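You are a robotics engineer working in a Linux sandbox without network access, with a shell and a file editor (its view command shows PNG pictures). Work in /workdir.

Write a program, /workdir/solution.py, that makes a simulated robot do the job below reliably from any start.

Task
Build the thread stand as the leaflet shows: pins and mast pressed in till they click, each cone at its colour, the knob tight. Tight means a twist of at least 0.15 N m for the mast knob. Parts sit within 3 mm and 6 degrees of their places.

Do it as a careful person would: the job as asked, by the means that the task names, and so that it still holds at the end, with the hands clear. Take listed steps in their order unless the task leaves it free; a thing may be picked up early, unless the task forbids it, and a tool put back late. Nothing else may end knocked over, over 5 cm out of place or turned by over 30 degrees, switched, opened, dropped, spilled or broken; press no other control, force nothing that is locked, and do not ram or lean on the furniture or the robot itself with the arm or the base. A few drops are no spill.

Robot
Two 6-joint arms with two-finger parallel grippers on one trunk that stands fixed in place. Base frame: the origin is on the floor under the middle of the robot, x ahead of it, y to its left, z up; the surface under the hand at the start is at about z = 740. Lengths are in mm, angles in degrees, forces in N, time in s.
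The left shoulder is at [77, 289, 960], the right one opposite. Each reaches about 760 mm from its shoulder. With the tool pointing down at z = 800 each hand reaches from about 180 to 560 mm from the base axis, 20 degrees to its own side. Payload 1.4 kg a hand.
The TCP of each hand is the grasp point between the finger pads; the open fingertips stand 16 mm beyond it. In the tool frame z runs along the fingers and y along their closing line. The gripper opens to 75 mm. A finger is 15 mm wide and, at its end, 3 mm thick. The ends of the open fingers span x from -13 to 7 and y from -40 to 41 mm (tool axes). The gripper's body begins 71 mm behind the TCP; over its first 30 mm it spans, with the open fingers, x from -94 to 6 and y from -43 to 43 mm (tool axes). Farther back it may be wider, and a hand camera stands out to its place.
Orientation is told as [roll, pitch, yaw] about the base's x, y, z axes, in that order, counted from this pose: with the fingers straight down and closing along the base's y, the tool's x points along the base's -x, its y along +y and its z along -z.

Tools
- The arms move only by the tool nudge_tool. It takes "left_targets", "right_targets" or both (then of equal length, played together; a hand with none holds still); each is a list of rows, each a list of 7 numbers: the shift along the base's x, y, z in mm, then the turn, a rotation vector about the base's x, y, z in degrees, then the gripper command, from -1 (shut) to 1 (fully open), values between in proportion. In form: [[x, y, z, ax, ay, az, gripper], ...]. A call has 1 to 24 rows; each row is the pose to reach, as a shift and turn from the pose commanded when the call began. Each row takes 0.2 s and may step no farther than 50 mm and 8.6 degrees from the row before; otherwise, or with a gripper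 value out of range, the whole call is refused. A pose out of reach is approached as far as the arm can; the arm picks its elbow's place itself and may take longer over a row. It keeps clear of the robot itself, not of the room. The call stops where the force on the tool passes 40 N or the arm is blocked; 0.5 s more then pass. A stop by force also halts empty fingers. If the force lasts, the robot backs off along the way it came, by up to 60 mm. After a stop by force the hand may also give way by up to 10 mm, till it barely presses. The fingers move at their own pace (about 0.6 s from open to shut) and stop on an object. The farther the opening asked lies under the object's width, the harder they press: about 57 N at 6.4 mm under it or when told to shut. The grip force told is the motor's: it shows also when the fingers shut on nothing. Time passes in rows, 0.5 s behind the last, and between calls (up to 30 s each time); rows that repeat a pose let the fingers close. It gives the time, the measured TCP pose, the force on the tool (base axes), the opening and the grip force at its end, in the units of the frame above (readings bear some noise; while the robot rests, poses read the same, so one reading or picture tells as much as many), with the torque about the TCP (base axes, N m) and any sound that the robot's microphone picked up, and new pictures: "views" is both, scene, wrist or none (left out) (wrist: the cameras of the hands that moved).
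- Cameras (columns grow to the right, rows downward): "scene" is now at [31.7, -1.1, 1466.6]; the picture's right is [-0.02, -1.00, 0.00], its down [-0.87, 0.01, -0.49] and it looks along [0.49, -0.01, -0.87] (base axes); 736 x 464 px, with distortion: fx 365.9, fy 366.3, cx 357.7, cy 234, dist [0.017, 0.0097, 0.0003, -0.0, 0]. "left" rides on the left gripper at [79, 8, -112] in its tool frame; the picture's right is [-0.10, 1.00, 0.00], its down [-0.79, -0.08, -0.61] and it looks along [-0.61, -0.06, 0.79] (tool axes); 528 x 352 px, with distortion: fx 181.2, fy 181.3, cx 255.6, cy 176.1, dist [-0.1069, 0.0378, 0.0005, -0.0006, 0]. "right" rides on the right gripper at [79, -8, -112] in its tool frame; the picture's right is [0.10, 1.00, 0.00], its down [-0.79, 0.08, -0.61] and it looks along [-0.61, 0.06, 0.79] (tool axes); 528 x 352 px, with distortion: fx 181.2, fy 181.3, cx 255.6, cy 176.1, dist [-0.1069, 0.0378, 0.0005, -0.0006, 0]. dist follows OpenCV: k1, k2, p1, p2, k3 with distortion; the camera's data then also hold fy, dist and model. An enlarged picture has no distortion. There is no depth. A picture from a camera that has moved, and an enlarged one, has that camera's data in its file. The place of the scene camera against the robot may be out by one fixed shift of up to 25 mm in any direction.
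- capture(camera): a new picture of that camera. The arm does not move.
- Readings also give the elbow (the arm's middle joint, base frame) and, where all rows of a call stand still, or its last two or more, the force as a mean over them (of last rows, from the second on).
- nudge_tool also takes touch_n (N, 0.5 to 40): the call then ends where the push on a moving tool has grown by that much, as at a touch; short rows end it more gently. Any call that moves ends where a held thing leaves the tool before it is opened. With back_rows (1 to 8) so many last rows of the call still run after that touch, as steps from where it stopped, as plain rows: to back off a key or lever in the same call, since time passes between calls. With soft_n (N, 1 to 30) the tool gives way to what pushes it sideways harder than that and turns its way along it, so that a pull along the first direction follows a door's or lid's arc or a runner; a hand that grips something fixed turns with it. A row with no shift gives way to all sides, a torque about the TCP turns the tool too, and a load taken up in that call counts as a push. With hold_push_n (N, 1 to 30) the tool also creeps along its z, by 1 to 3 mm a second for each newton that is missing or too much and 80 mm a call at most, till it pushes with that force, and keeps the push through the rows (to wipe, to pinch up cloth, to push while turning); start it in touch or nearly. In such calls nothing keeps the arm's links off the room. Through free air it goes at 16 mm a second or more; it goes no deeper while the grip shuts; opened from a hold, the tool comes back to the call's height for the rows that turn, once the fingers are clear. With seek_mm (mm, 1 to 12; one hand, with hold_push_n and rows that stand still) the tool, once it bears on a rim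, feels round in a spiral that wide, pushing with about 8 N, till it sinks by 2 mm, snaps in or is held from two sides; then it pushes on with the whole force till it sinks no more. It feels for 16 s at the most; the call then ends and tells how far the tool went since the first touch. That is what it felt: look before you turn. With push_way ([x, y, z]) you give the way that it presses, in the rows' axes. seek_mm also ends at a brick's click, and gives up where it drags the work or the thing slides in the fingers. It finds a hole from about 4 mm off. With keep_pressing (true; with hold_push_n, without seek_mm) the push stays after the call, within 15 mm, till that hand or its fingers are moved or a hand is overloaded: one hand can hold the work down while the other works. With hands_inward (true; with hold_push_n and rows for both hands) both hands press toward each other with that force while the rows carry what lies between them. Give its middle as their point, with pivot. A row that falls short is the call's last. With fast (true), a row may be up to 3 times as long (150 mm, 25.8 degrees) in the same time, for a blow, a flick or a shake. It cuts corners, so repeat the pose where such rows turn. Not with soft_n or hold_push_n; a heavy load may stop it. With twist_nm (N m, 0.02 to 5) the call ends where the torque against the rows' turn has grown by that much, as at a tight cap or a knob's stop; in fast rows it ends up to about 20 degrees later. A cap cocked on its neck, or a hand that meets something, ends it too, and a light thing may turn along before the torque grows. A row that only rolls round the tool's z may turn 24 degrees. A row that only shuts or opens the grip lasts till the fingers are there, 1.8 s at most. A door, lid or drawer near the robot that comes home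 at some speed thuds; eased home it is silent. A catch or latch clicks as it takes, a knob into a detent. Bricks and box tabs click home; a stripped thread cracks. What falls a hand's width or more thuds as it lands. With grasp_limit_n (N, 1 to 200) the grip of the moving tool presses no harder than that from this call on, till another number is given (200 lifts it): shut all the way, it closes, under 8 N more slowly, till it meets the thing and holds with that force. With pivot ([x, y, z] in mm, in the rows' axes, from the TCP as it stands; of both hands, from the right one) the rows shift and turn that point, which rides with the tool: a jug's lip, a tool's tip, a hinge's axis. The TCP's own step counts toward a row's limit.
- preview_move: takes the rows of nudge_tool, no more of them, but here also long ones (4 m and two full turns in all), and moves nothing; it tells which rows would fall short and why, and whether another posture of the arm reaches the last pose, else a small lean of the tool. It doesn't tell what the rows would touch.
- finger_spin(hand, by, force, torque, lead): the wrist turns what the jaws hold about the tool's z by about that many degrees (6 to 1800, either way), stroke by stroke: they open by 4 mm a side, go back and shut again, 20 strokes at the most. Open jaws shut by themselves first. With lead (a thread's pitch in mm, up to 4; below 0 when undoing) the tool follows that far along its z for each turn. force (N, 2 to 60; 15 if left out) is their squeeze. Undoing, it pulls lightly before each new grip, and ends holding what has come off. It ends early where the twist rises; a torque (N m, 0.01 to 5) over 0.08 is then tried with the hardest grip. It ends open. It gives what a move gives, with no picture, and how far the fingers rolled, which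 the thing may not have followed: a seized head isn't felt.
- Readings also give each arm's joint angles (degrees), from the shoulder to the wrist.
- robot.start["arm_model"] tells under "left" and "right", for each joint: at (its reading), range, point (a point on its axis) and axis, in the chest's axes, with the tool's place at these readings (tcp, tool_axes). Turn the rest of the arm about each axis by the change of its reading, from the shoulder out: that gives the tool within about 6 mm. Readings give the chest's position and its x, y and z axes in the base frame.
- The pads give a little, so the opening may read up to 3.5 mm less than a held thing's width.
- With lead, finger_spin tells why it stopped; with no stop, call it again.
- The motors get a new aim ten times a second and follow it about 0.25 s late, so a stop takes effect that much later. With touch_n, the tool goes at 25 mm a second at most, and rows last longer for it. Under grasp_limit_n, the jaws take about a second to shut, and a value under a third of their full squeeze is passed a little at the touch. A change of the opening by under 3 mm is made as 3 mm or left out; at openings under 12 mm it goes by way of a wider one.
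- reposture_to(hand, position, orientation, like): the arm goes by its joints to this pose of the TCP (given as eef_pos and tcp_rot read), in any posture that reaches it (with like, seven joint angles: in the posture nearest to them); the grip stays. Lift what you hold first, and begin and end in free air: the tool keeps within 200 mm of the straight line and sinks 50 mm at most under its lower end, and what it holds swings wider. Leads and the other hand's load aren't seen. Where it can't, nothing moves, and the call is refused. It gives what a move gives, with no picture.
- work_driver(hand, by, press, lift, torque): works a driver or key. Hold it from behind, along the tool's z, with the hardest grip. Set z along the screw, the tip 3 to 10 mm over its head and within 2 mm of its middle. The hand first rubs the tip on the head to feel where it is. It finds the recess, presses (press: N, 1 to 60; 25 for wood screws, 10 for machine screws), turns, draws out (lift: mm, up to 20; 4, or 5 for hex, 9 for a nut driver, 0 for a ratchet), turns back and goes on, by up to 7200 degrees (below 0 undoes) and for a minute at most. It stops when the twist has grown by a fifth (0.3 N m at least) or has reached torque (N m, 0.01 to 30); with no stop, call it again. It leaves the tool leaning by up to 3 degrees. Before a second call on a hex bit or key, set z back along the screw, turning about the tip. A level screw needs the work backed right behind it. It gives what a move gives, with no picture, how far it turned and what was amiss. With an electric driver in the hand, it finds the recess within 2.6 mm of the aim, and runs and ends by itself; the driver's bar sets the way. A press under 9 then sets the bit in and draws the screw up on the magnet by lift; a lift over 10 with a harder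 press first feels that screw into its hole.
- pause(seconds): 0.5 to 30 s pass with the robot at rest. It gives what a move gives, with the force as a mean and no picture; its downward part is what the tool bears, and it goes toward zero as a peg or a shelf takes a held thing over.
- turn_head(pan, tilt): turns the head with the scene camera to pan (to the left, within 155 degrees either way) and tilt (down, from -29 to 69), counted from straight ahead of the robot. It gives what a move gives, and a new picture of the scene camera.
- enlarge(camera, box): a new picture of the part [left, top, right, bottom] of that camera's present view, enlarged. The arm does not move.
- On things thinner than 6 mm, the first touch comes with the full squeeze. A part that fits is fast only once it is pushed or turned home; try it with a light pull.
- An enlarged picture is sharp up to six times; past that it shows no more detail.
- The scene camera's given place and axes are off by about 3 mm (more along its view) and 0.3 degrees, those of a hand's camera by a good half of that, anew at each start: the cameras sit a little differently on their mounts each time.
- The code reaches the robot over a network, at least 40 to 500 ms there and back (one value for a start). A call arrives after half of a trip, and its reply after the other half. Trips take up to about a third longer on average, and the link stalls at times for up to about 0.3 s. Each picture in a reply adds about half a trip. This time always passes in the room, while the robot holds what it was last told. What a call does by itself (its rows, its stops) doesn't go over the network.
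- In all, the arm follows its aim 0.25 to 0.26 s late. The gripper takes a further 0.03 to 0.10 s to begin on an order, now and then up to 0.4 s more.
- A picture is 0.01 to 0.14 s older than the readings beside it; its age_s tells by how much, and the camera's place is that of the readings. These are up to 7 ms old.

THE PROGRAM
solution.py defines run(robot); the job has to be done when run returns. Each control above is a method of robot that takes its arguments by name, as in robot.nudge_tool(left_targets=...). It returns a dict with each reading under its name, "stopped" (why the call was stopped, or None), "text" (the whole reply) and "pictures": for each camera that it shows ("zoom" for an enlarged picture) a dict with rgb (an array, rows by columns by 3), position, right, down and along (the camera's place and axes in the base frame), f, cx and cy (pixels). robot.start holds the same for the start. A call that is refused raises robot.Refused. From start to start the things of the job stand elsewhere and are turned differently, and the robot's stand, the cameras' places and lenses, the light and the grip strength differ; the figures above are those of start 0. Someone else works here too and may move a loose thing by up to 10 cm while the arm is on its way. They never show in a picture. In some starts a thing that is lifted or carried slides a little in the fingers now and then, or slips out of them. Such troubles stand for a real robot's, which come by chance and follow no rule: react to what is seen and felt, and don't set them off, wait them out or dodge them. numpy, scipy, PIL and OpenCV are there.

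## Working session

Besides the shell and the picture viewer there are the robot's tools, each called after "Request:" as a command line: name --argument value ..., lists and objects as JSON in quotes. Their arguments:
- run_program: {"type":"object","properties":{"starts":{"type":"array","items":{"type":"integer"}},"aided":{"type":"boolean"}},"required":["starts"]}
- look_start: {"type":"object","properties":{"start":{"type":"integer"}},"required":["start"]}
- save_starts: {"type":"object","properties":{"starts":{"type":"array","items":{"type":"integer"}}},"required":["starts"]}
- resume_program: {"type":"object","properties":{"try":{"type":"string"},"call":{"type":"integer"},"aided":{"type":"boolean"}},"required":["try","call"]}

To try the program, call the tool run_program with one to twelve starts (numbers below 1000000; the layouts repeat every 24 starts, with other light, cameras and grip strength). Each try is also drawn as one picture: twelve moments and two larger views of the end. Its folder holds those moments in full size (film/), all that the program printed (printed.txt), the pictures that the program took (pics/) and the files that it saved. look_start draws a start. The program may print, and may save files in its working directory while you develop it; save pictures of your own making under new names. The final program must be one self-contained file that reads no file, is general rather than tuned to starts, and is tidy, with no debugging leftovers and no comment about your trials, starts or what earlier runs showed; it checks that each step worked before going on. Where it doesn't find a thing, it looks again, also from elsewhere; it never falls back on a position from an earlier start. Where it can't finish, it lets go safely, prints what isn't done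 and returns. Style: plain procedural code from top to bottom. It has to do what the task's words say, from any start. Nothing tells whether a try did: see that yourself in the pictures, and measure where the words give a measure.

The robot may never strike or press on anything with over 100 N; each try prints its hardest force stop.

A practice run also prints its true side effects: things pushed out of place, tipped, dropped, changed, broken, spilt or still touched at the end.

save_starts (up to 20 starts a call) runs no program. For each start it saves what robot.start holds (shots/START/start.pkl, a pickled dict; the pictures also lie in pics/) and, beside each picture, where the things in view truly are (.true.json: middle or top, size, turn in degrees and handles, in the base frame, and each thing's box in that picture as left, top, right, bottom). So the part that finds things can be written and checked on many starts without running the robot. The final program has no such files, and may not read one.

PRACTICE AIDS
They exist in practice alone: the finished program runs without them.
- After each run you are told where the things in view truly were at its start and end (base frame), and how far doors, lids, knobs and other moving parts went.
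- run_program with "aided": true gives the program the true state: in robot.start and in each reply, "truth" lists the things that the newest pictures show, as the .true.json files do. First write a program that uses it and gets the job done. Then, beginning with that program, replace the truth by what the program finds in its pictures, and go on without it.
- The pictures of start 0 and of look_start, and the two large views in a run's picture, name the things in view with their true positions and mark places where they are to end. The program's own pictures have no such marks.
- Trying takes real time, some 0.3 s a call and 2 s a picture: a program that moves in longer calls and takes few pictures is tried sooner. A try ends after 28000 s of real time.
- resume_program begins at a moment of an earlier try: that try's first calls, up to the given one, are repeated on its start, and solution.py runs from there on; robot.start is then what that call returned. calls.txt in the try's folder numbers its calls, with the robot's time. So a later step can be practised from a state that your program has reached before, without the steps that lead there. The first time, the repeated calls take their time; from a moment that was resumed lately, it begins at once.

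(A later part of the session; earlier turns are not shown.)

View /tmp/m.png

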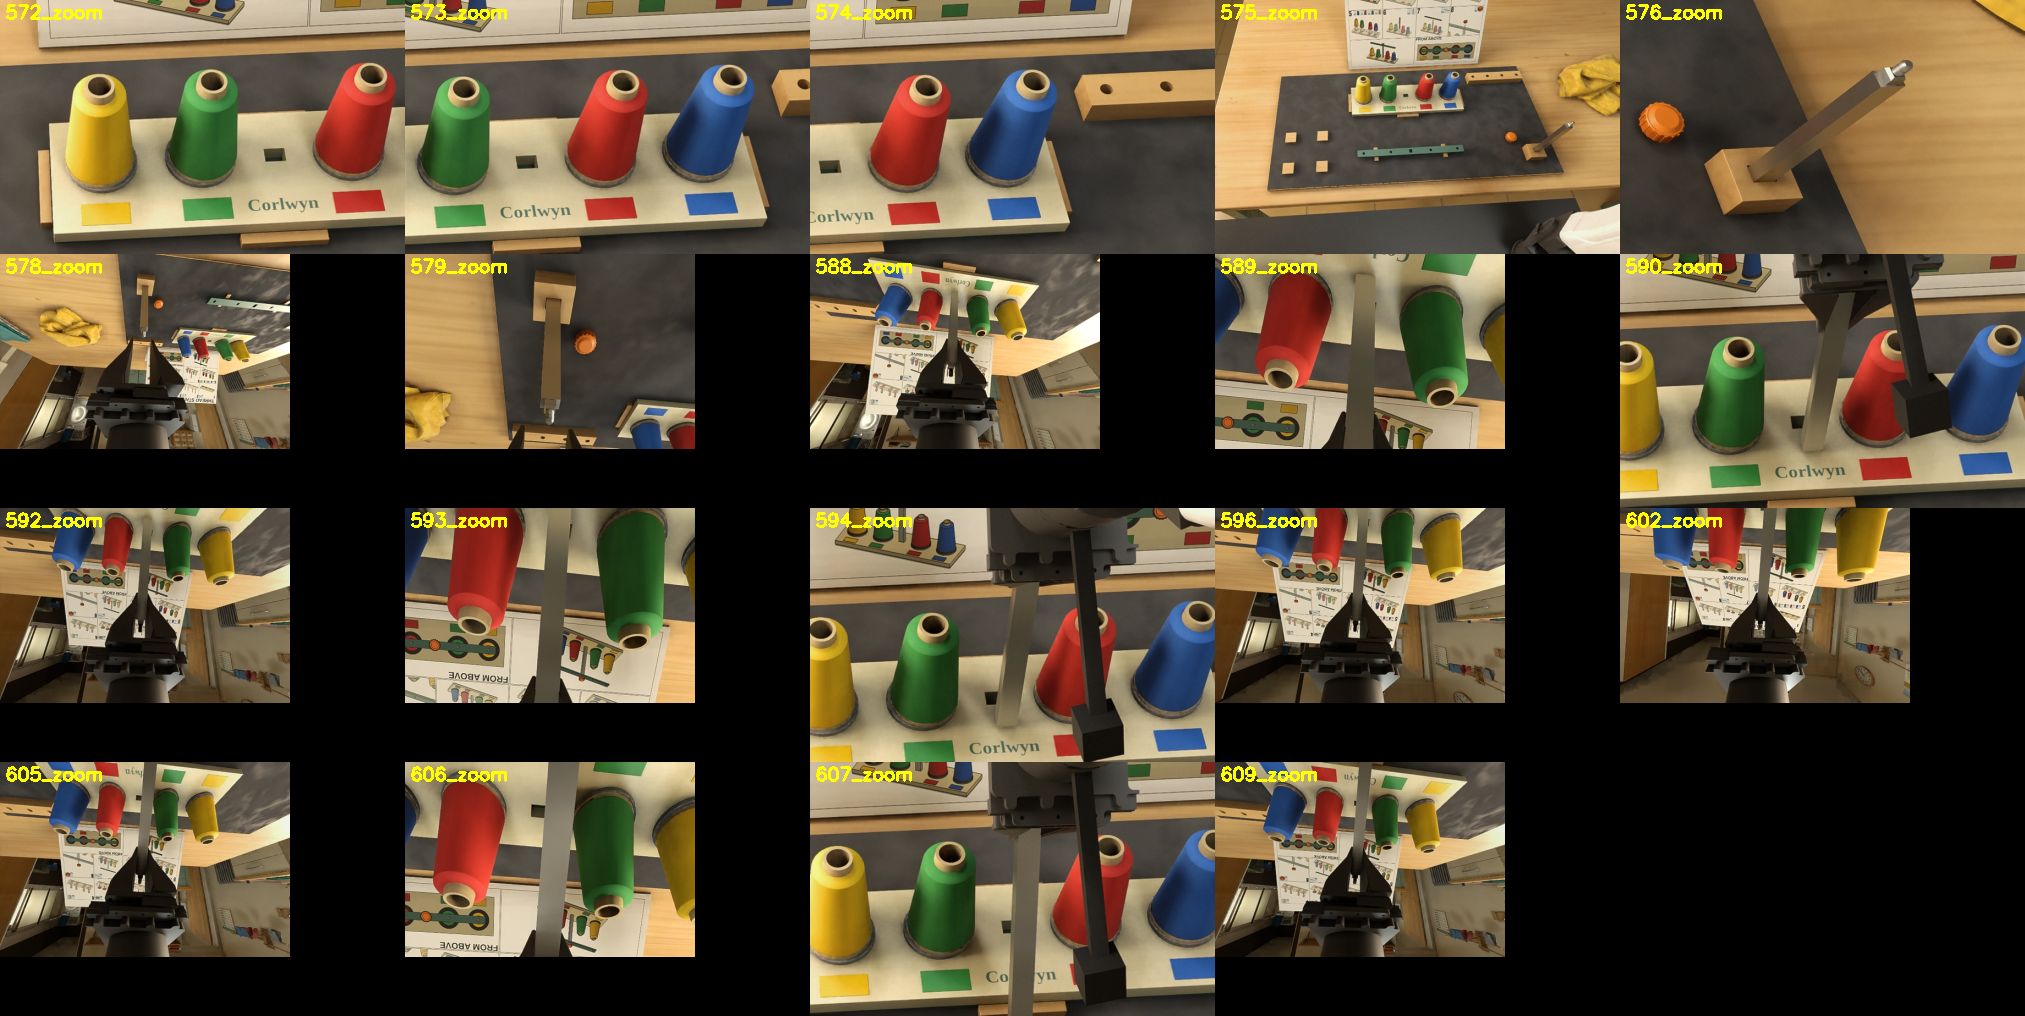

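View /tmp/m2.png

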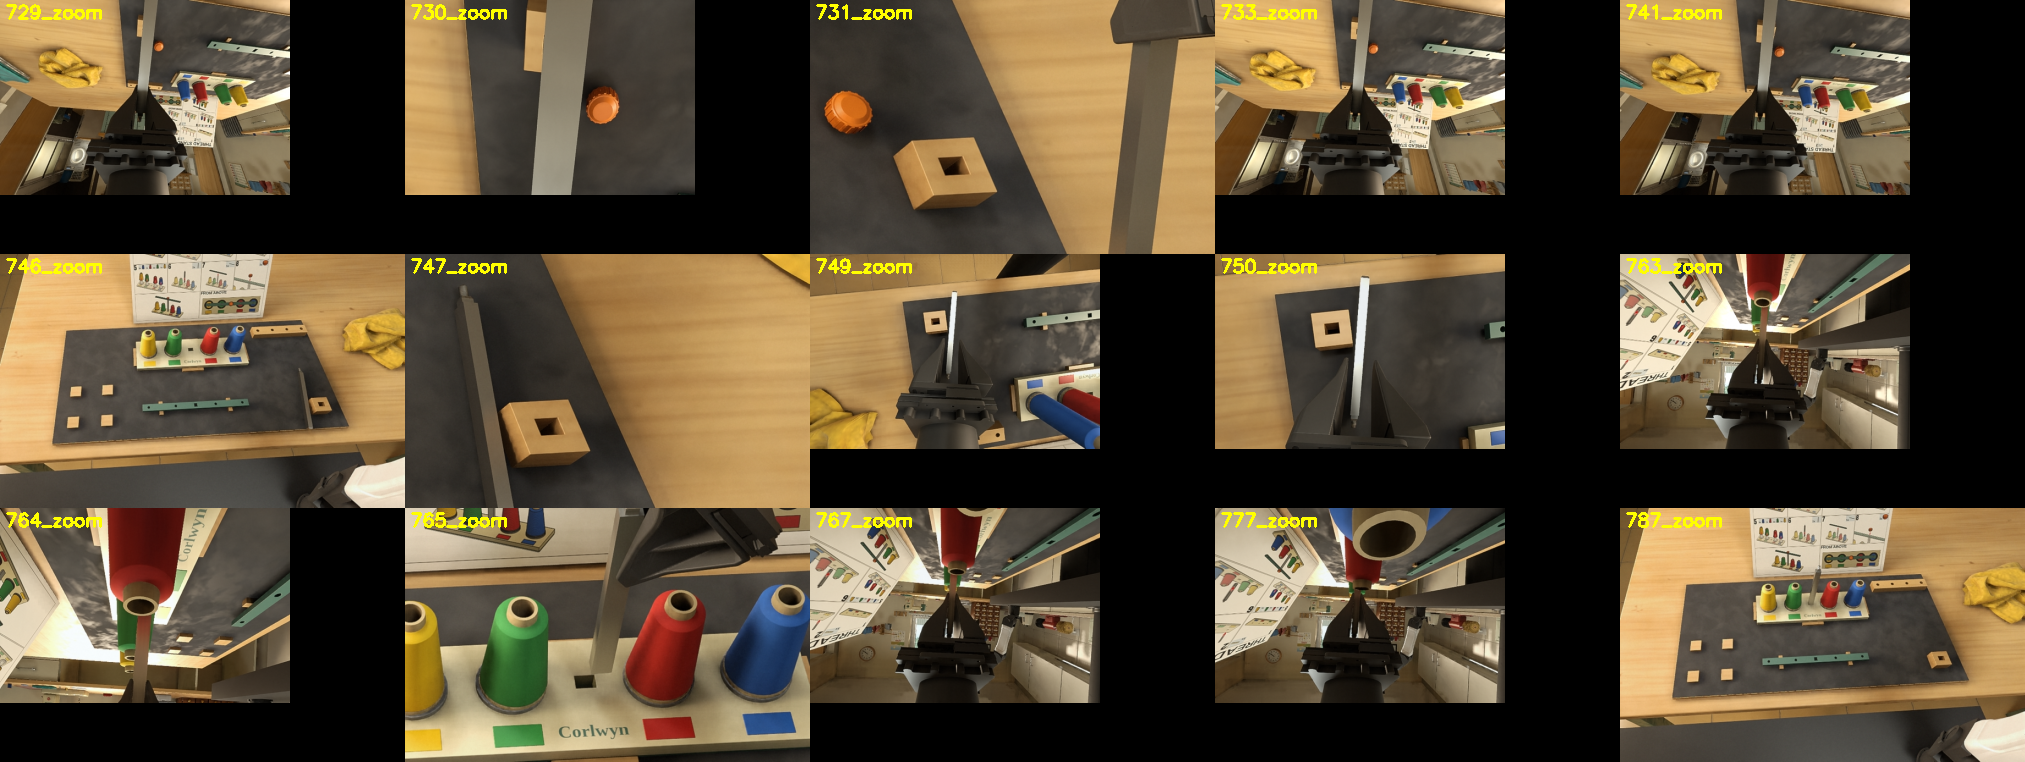

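```bash
cd /workdir/dev; wc -l src/*.py; cat src/10_head.py src/40_shapes.py
```

```text
   100 src/05_dev.py
   112 src/10_head.py
   208 src/20_arms.py
   159 src/30_cameras.py
   245 src/40_shapes.py
   195 src/50_base.py
   445 src/60_parts.py
   176 src/70_plan.py
   466 src/80_handling.py
   128 src/85_survey.py
   178 src/88_knob.py
   168 src/90_job.py
  2580 total
"""Builds the thread stand of the leaflet with two soft arms.

Everything is measured in pictures.  The head camera finds the base and the parts; the hand cameras
find the base again and so tell where the hands truly are, which the motors' readings do not.
Lengths are in mm, angles in degrees.
"""
import contextlib
import functools
import itertools

import cv2
import numpy as np
from scipy.linalg import block_diag
from scipy.ndimage import gaussian_filter1d

UP = np.array([0., 0., 1.])
EYE3 = np.eye(3)
DOWN = np.diag([-1., 1., -1.])
HANDS = ('left', 'right')

# Heights of the table, the mat on it and the top of the stand's base.
TABLE, MAT, DECK = 740., 751., 769.
PIN_HOLES = (122., 52., -52., -122.)

# The state of a run: the robot, its last reading, both arms and all that has been found.
S = {}


class Trouble(Exception):
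    """A step did not work out."""


# ---------------------------------------------------------------- geometry

def turn(vector):
    return cv2.Rodrigues(np.radians(np.asarray(vector, float)))[0]


def turn_of(matrix):
    return np.degrees(cv2.Rodrigues(np.asarray(matrix, float))[0].ravel())


def length(vector):
    return float(np.linalg.norm(vector))


def unit(vector):
    return vector / max(length(vector), 1e-9)


def heading(vector):
    return float(np.degrees(np.arctan2(vector[1], vector[0])))


def wrapped(angle, period=360.):
    return (angle + period / 2) % period - period / 2


def about_z(angle):
    return turn([0, 0, angle])


def leaning(yaw, tilt):
    """The tool pointing down, its tip swung outward by tilt toward the direction yaw."""
    return about_z(yaw) @ turn([0, -tilt, 0]) @ DOWN


def swing(start, end):
    """The shortest turn that brings one direction onto another."""
    axis = np.cross(start, end)
    return turn(unit(axis) * np.degrees(np.arctan2(length(axis), start @ end)))


def compose(a, b):
    """A pose is a place and three axes; both may be stacks of many."""
    return a[0] + (a[1] @ np.asarray(b[0], float)[..., None])[..., 0], a[1] @ b[1]


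def inverse(a):
    back = np.swapaxes(a[1], -1, -2)
    return -(back @ a[0][..., None])[..., 0], back


def stacked(poses):
    return np.array([pose[0] for pose in poses]), np.array([pose[1] for pose in poses])


def raised(pose, height):
    return pose[0] + height * UP, pose[1]


def shifted(pose, shift):
    return pose[0] + shift, pose[1]


def between(a, b, share):
    return a[0] + share * (b[0] - a[0]), turn(share * turn_of(b[1] @ a[1].T)) @ a[1]


def difference(a, b):
    """The shift and the turn that lead from pose b to pose a."""
    return np.r_[a[0] - b[0], turn_of(a[1] @ b[1].T)]


def displaced(pose, step):
    return pose[0] + step[:3], turn(step[3:]) @ pose[1]


def jacobian(function, x, step=1e-3):
    value = function(x)
    return value, np.stack([(function(x + step * e) - value) / step for e in np.eye(len(x))], -1)


# ---------------------------------------------------------------- shapes

# A thing is a dict with its kind and its pose: the middle of its foot, and its axes with z along it.
# It is made of pieces, each from one height to another: round with two radii, or square with two half sides.
SHAPES = {
    'pin': (('round', 0, 2.5, 2.8, 4), ('round', 2.5, 74, 4, 4), ('round', 74, 82, 4, 1.5)),
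    'disc': (('round', 0, 4.8, 24.8, 24.8),),
    'holder': (('round', 0, 9.5, 12.5, 12.5), ('round', 9.5, 30.2, 12.5, 9.5)),
    'cone': (('round', 0, 75, 24.15, 17.4), ('round', 75, 85, 9.8, 9.5)),
    'mast': (('square', 0, 1.5, 3.7, 5.7), ('square', 1.5, 160.3, 5, 7), ('square', 160.3, 165, 4, 4),
             ('round', 165, 176.5, 3, 3)),
    'bar': (('square', 0, 8, 9, 138),),
    'knob': (('round', 0, 6, 7, 7), ('round', 6, 16.3, 12.7, 12.7), ('round', 16.3, 19.3, 11.5, 7.9)),
    'base': (('square', 0, 18, 45.5, 158),),
    'rack': (('square', 0, 20.4, 14, 82),),
    'block': (('square', 0, 23, 18, 20),),
    'pedestal': (('round', 0, 7, 20, 20),),
    'trestle': (('square', 0, 7, 18, 6),),
    'cleats': (('square', 0, 10, 54, 166),),
    'mat': (('square', 0, 11, 174, 374),),
    'leaflet': (('square', 0, 302, 1, 212),),
    'chest': (('square', 0, 80, 150, 415),),
    'shoulder': (('round', 0, 160, 75, 75),),
}

# The mouths of the holes in a thing: at which height, how far along y, and their radius.
MOUTHS = {
    'disc': ((0, 0, 4.8), (4.8, 0, 4.8)),
    'holder': ((0, 0, 4.4), (30.2, 0, 4.4)),
    'cone': ((0, 0, 14), (85, 0, 7.2)),
    'bar': tuple((z, y, 3.6) for z in (0, 8) for y in PIN_HOLES),
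    'knob': ((0, 0, 3.2),),
}


def distance_to(thing, points):
    """How far points lie outside a thing (inside: below zero)."""
    local = (points - thing['pose'][0]) @ thing['pose'][1]
    x, y, z = np.abs(local[..., 0]), np.abs(local[..., 1]), local[..., 2]
    distance = np.inf
    for form, low, high, a, b in SHAPES[thing['kind']]:
        if form == 'round':
            across = np.hypot(x, y) - np.interp(z, (low, high), (a, b))
        else:
            across = np.hypot(np.maximum(x - a, 0), np.maximum(y - b, 0)) + np.minimum(np.maximum(x - a, y - b), 0)
        along = np.maximum(low - z, z - high)
        outside = np.hypot(np.maximum(across, 0), np.maximum(along, 0))
        distance = np.minimum(distance, outside + np.minimum(np.maximum(across, along), 0))
    return distance


def height_of(kind):
    return SHAPES[kind][-1][2]


def is_round(kind):
    return SHAPES[kind][0][0] == 'round'


@functools.cache
def hull_points(kind):
    """Points all over the outside of a thing, in its own axes."""
    points = []
    for form, low, high, a, b in SHAPES[kind]:
        for share in np.linspace(0, 1, 2 + int((high - low) / 25)):
            z = low + share * (high - low)
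            if form == 'round':
                points += list(ring_edge(z * UP, a + share * (b - a), 16 if a > 5 else 8)[:, :3])
            else:
                points += [(x, y, z) for x in (-a, a) for y in np.linspace(-b, b, 2 + int(b / 10))]
    return np.array(points, float)


@functools.cache
def size_of(kind):
    """The radius of a ball that holds a thing."""
    return float(np.linalg.norm(hull_points(kind) - height_of(kind) / 2 * UP, axis=1).max())


def hull_of(thing):
    return hull_points(thing['kind']) @ thing['pose'][1].T + thing['pose'][0]


def point_of(thing, height):
    return thing['pose'][0] + thing['pose'][1][:, 2] * height


def middle_of(thing):
    return point_of(thing, height_of(thing['kind']) / 2)


def outline(thing, eye, spacing):
    """The edges of a thing that show from a place, in its own axes."""
    kind, eye = thing['kind'], (eye - thing['pose'][0]) @ thing['pose'][1]
    edges = []
    for form, low, high, a, b in SHAPES[kind]:
        if form == 'square':
            edges += [box_edges(-a, a, -b, b, z, spacing) for z in (low, high)]
            edges += [line_edge((x, y, low), (x, y, high), (x, y, 0), spacing) for x in (-a, a) for y in (-b, b)]
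            continue
        edges += [ring_edge(z * UP, radius, 4 + int(6.3 * radius / spacing)) for z, radius in ((low, a), (high, b))
                  if kind in ('cone', 'knob') or z in (0, height_of(kind))]
        facing = (a + (b - a) / (high - low) * (eye[2] - low)) / max(length(eye[:2]), 1e-6)
        for side in (-1, 1) if abs(facing) < 1 else ():
            out = about_z(heading(eye) + side * np.degrees(np.arccos(facing)))[:, 0]
            edges.append(line_edge(a * out + low * UP, b * out + high * UP, out, spacing))
    edges += [ring_edge(np.array([0, y, z]), radius, 4 + int(6.3 * radius / spacing))
              for z, y, radius in MOUTHS.get(kind, ())]
    edges = np.vstack(edges)
    rays = eye - edges[:, :3]
    steps = 2 * size_of(kind) * .65 ** np.arange(12)[:, None] / np.linalg.norm(rays, axis=1)[:, None, None]
    depth = distance_to(dict(kind=kind, pose=(np.zeros(3), EYE3)), edges[:, None, :3] + steps * rays[:, None])
    return edges[depth.min(1) > -.12]


# A finger's sections from its tip back: z, the least x and the thickness (tool axes).
FINGER = np.array([(16, -9, 3), (0, -18, 7), (-20, -30, 14), (-42, -48, 24), (-60, -56, 26)], float)

# A finger's outline as its hand's camera sees it: lines from point to point, and the way out along y.
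FINGER_OUTLINE = (((4.8, 3.8, 14.8), (4.8, 7.9, -8.2), 1), ((4.8, 9.5, -13.2), (4.8, 15.8, -28.2), 1),
                  ((4.8, 0, 14.8), (-5.7, 0, 14.8), -1), ((-5.7, 0, 14.8), (-25.3, 0, -10.2), -1))

# Boxes round the gripper's body, the wrist and the hand's camera: from and to along the tool's x, y and z.
HAND_BOXES = (((-94, 6), (-55, 55), (-115, -60)), ((-90, 2), (-48, 48), (-240, -115)),
              ((0, 105), (-32, 32), (-145, -90)))


def finger_points(width):
    """Points all over the two fingers, in the tool's axes."""
    points = []
    for z in (16, 8, 0, -10, -20, -31, -42, -52, -60):
        low, thick = (np.interp(-z, -FINGER[:, 0], FINGER[:, k]) for k in (1, 2))
        points += [(x, y + width / 2, z) for x in np.linspace(low, 5, 2 + int(-low / 15)) for y in (0, thick)]
    return np.array(points), np.array(points) * [1, -1, 1]


def hand_balls(hand):
    """Balls (x, y, z, radius) in the tool's axes that cover the shut hand, and how each goes along as it opens."""
    lens, axes = S[hand]['mount']
    camera = lens - 11 * axes[:, 2]
    body = [(x, y, -73, 12) for x in (-84, -64, -44, -24, -4) for y in (-42, -14, 14, 42)]
    body += [(-44, 0, -112, 32), (-44, 0, -150, 34), (-44, 0, -185, 45), (-85, 0, -105, 18), (*camera, 19)]
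    body += [(x, camera[1], -124, 10) for x in (5, 25, 45, 65)]
    fingers = finger_points(0)
    balls = np.vstack([np.c_[np.vstack(fingers), np.zeros(2 * len(fingers[0]))], body])
    return balls, np.r_[np.repeat([.5, -.5], len(fingers[0])), np.zeros(len(body))]


def forearm_points(hand, poses):
    """Points along the forearm, the wrist and the motor that stands out from it, for a stack of the tool's poses."""
    first, second, third, fourth = np.radians(joints_for(hand, poses)[0].T[:4])
    pitch = second + third + fourth
    slopes = np.stack([second, second + third - np.radians(FOREARM_BEND), pitch, pitch - np.pi / 2], 1)
    links = [(UPPER_ARM, FOREARM * share, 0, 0) for share in (.4, .6, .8, 1)]
    links = np.array(links + [(UPPER_ARM, FOREARM, WRIST, 0), (UPPER_ARM, FOREARM, WRIST - 10, 55)]).T
    out, azimuth = 20 + np.sin(slopes) @ links, side_of(hand) * first[:, None]
    points = np.stack([out * np.cos(azimuth), out * np.sin(azimuth), np.cos(slopes) @ links], -1)
    return points + shoulder(hand) + S[hand]['errors'][6:9]


def gaps(points, radii, things, far=40.):
    """For each row of balls, the least gap to any of the things, up to far."""
    least = np.full(len(points), float(far))
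    low, high = points.min(1) - radii.max() - far, points.max(1) + radii.max() + far
    for thing in things:
        hull = hull_of(thing)
        rows = np.flatnonzero((low < hull.max(0)).all(1) & (high > hull.min(0)).all(1))
        offsets = np.abs(points[rows] - (hull.max(0) + hull.min(0)) / 2) - np.ptp(hull, axis=0) / 2
        outside = np.maximum(np.maximum(offsets[..., 0], offsets[..., 1]), offsets[..., 2])
        row, column = np.nonzero(outside < radii + far)
        np.minimum.at(least, rows[row], distance_to(thing, points[rows[row], column]) - radii[column])
    return least


def arm_points(hand, poses, widths):
    """The balls of a hand and its forearm in the room, for a stack of poses: their middles and their radii."""
    balls, spread = hand_balls(hand)
    points = balls[:, :3] @ np.swapaxes(poses[1], 1, 2) + poses[0][:, None]
    points += spread[:, None] * (np.reshape(widths, (-1, 1)) * poses[1][:, :, 1])[:, None]
    forearm = forearm_points(hand, poses)
    return np.concatenate([points, forearm], 1), np.r_[balls[:, 3], np.full(forearm.shape[1], 40.)]


def standing_things(without=()):
    held = [S[hand]['holds'] for hand in HANDS]
    return [thing for thing in S['fixed'] + S['parts']
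            if thing['pose'] is not None and not any(thing is t for t in (*without, *held))]


def held_pose(hand, tool_pose=None):
    return compose(tool(hand) if tool_pose is None else tool_pose, S[hand]['holds']['in_hand'])


def bulk(hand, poses):
    """The balls of a hand, its forearm and its load, for a stack of poses: their middles and their radii."""
    points, radii = arm_points(hand, poses, max(opening(hand), 37.5 * (S[hand]['grip'] + 1)))
    held = S[hand]['holds']
    if held is None:
        return points, radii
    load = hull_of(dict(held, pose=held['in_hand'])) @ np.swapaxes(poses[1], 1, 2) + poses[0][:, None]
    return np.concatenate([points, load], 1), np.r_[radii, np.zeros(load.shape[1])]


def hand_mask(view):
    """Marks the pixels that a hand covers: the camera's own, or for the head camera one that holds a thing."""
    mask = np.zeros(view['rgb'].shape[:2], np.uint8)
    for hand in HANDS:
        own = view['camera'] == hand
        if own or (view['camera'] == 'scene' and S[hand]['holds'] is not None):
            eye = S[hand]['mount'] if own else compose(inverse(tool(hand)), view['pose'])
            boxes = [list(itertools.product(*box)) for box in HAND_BOXES[:1 if own else 3]]
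            for piece in (*finger_points(opening(hand)), *boxes):
                corners = np.clip(project(view, piece, eye), -9000, 9000)
                cv2.fillConvexPoly(mask, cv2.convexHull(corners.astype(np.int32)), 1)
            mask = cv2.dilate(mask, np.ones((int(4 * view['f'] / length(eye[0])) | 1,) * 2, np.uint8))
    return mask


def hidden(view, points, without=()):
    """Which points other things or a hand hide in a view."""
    eye = view['pose'][0]
    rays = eye - points
    far = np.linalg.norm(rays, axis=1)
    rays = rays / far[:, None]
    things = [thing for thing in standing_things(without) if thing['kind'] in (*RESTS, 'base')]
    things += [dict(kind=S[hand]['holds']['kind'], pose=held_pose(hand)) for hand in HANDS
               if S[hand]['holds'] is not None and not any(S[hand]['holds'] is t for t in without)]
    covered = np.zeros(len(points), bool)
    for thing in things:
        size = size_of(thing['kind'])
        closest = ((middle_of(thing) - points) * rays).sum(1)
        near = np.linalg.norm(points + closest[:, None] * rays - middle_of(thing), axis=1) < size + 2
        if near.any():
            steps = np.clip(closest[near, None] + np.arange(-size, size + 3, 3.), 4, far[near, None])
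            least = distance_to(thing, points[near, None] + steps[..., None] * rays[near, None]).min(1)
            covered[near] |= least < (-.5 if thing['kind'] in ('base', 'disc') else 1.)
    u, v = np.clip(project(view, points), 0, np.array(view['blocked'].shape[::-1]) - 1).astype(int).T
    return covered | (view['blocked'][v, u] > 0)


def visible(view, edges, without=()):
    keep = in_view(view, edges[:, :3])
    keep[keep] = ~hidden(view, edges[keep, :3], without)
    return keep
```

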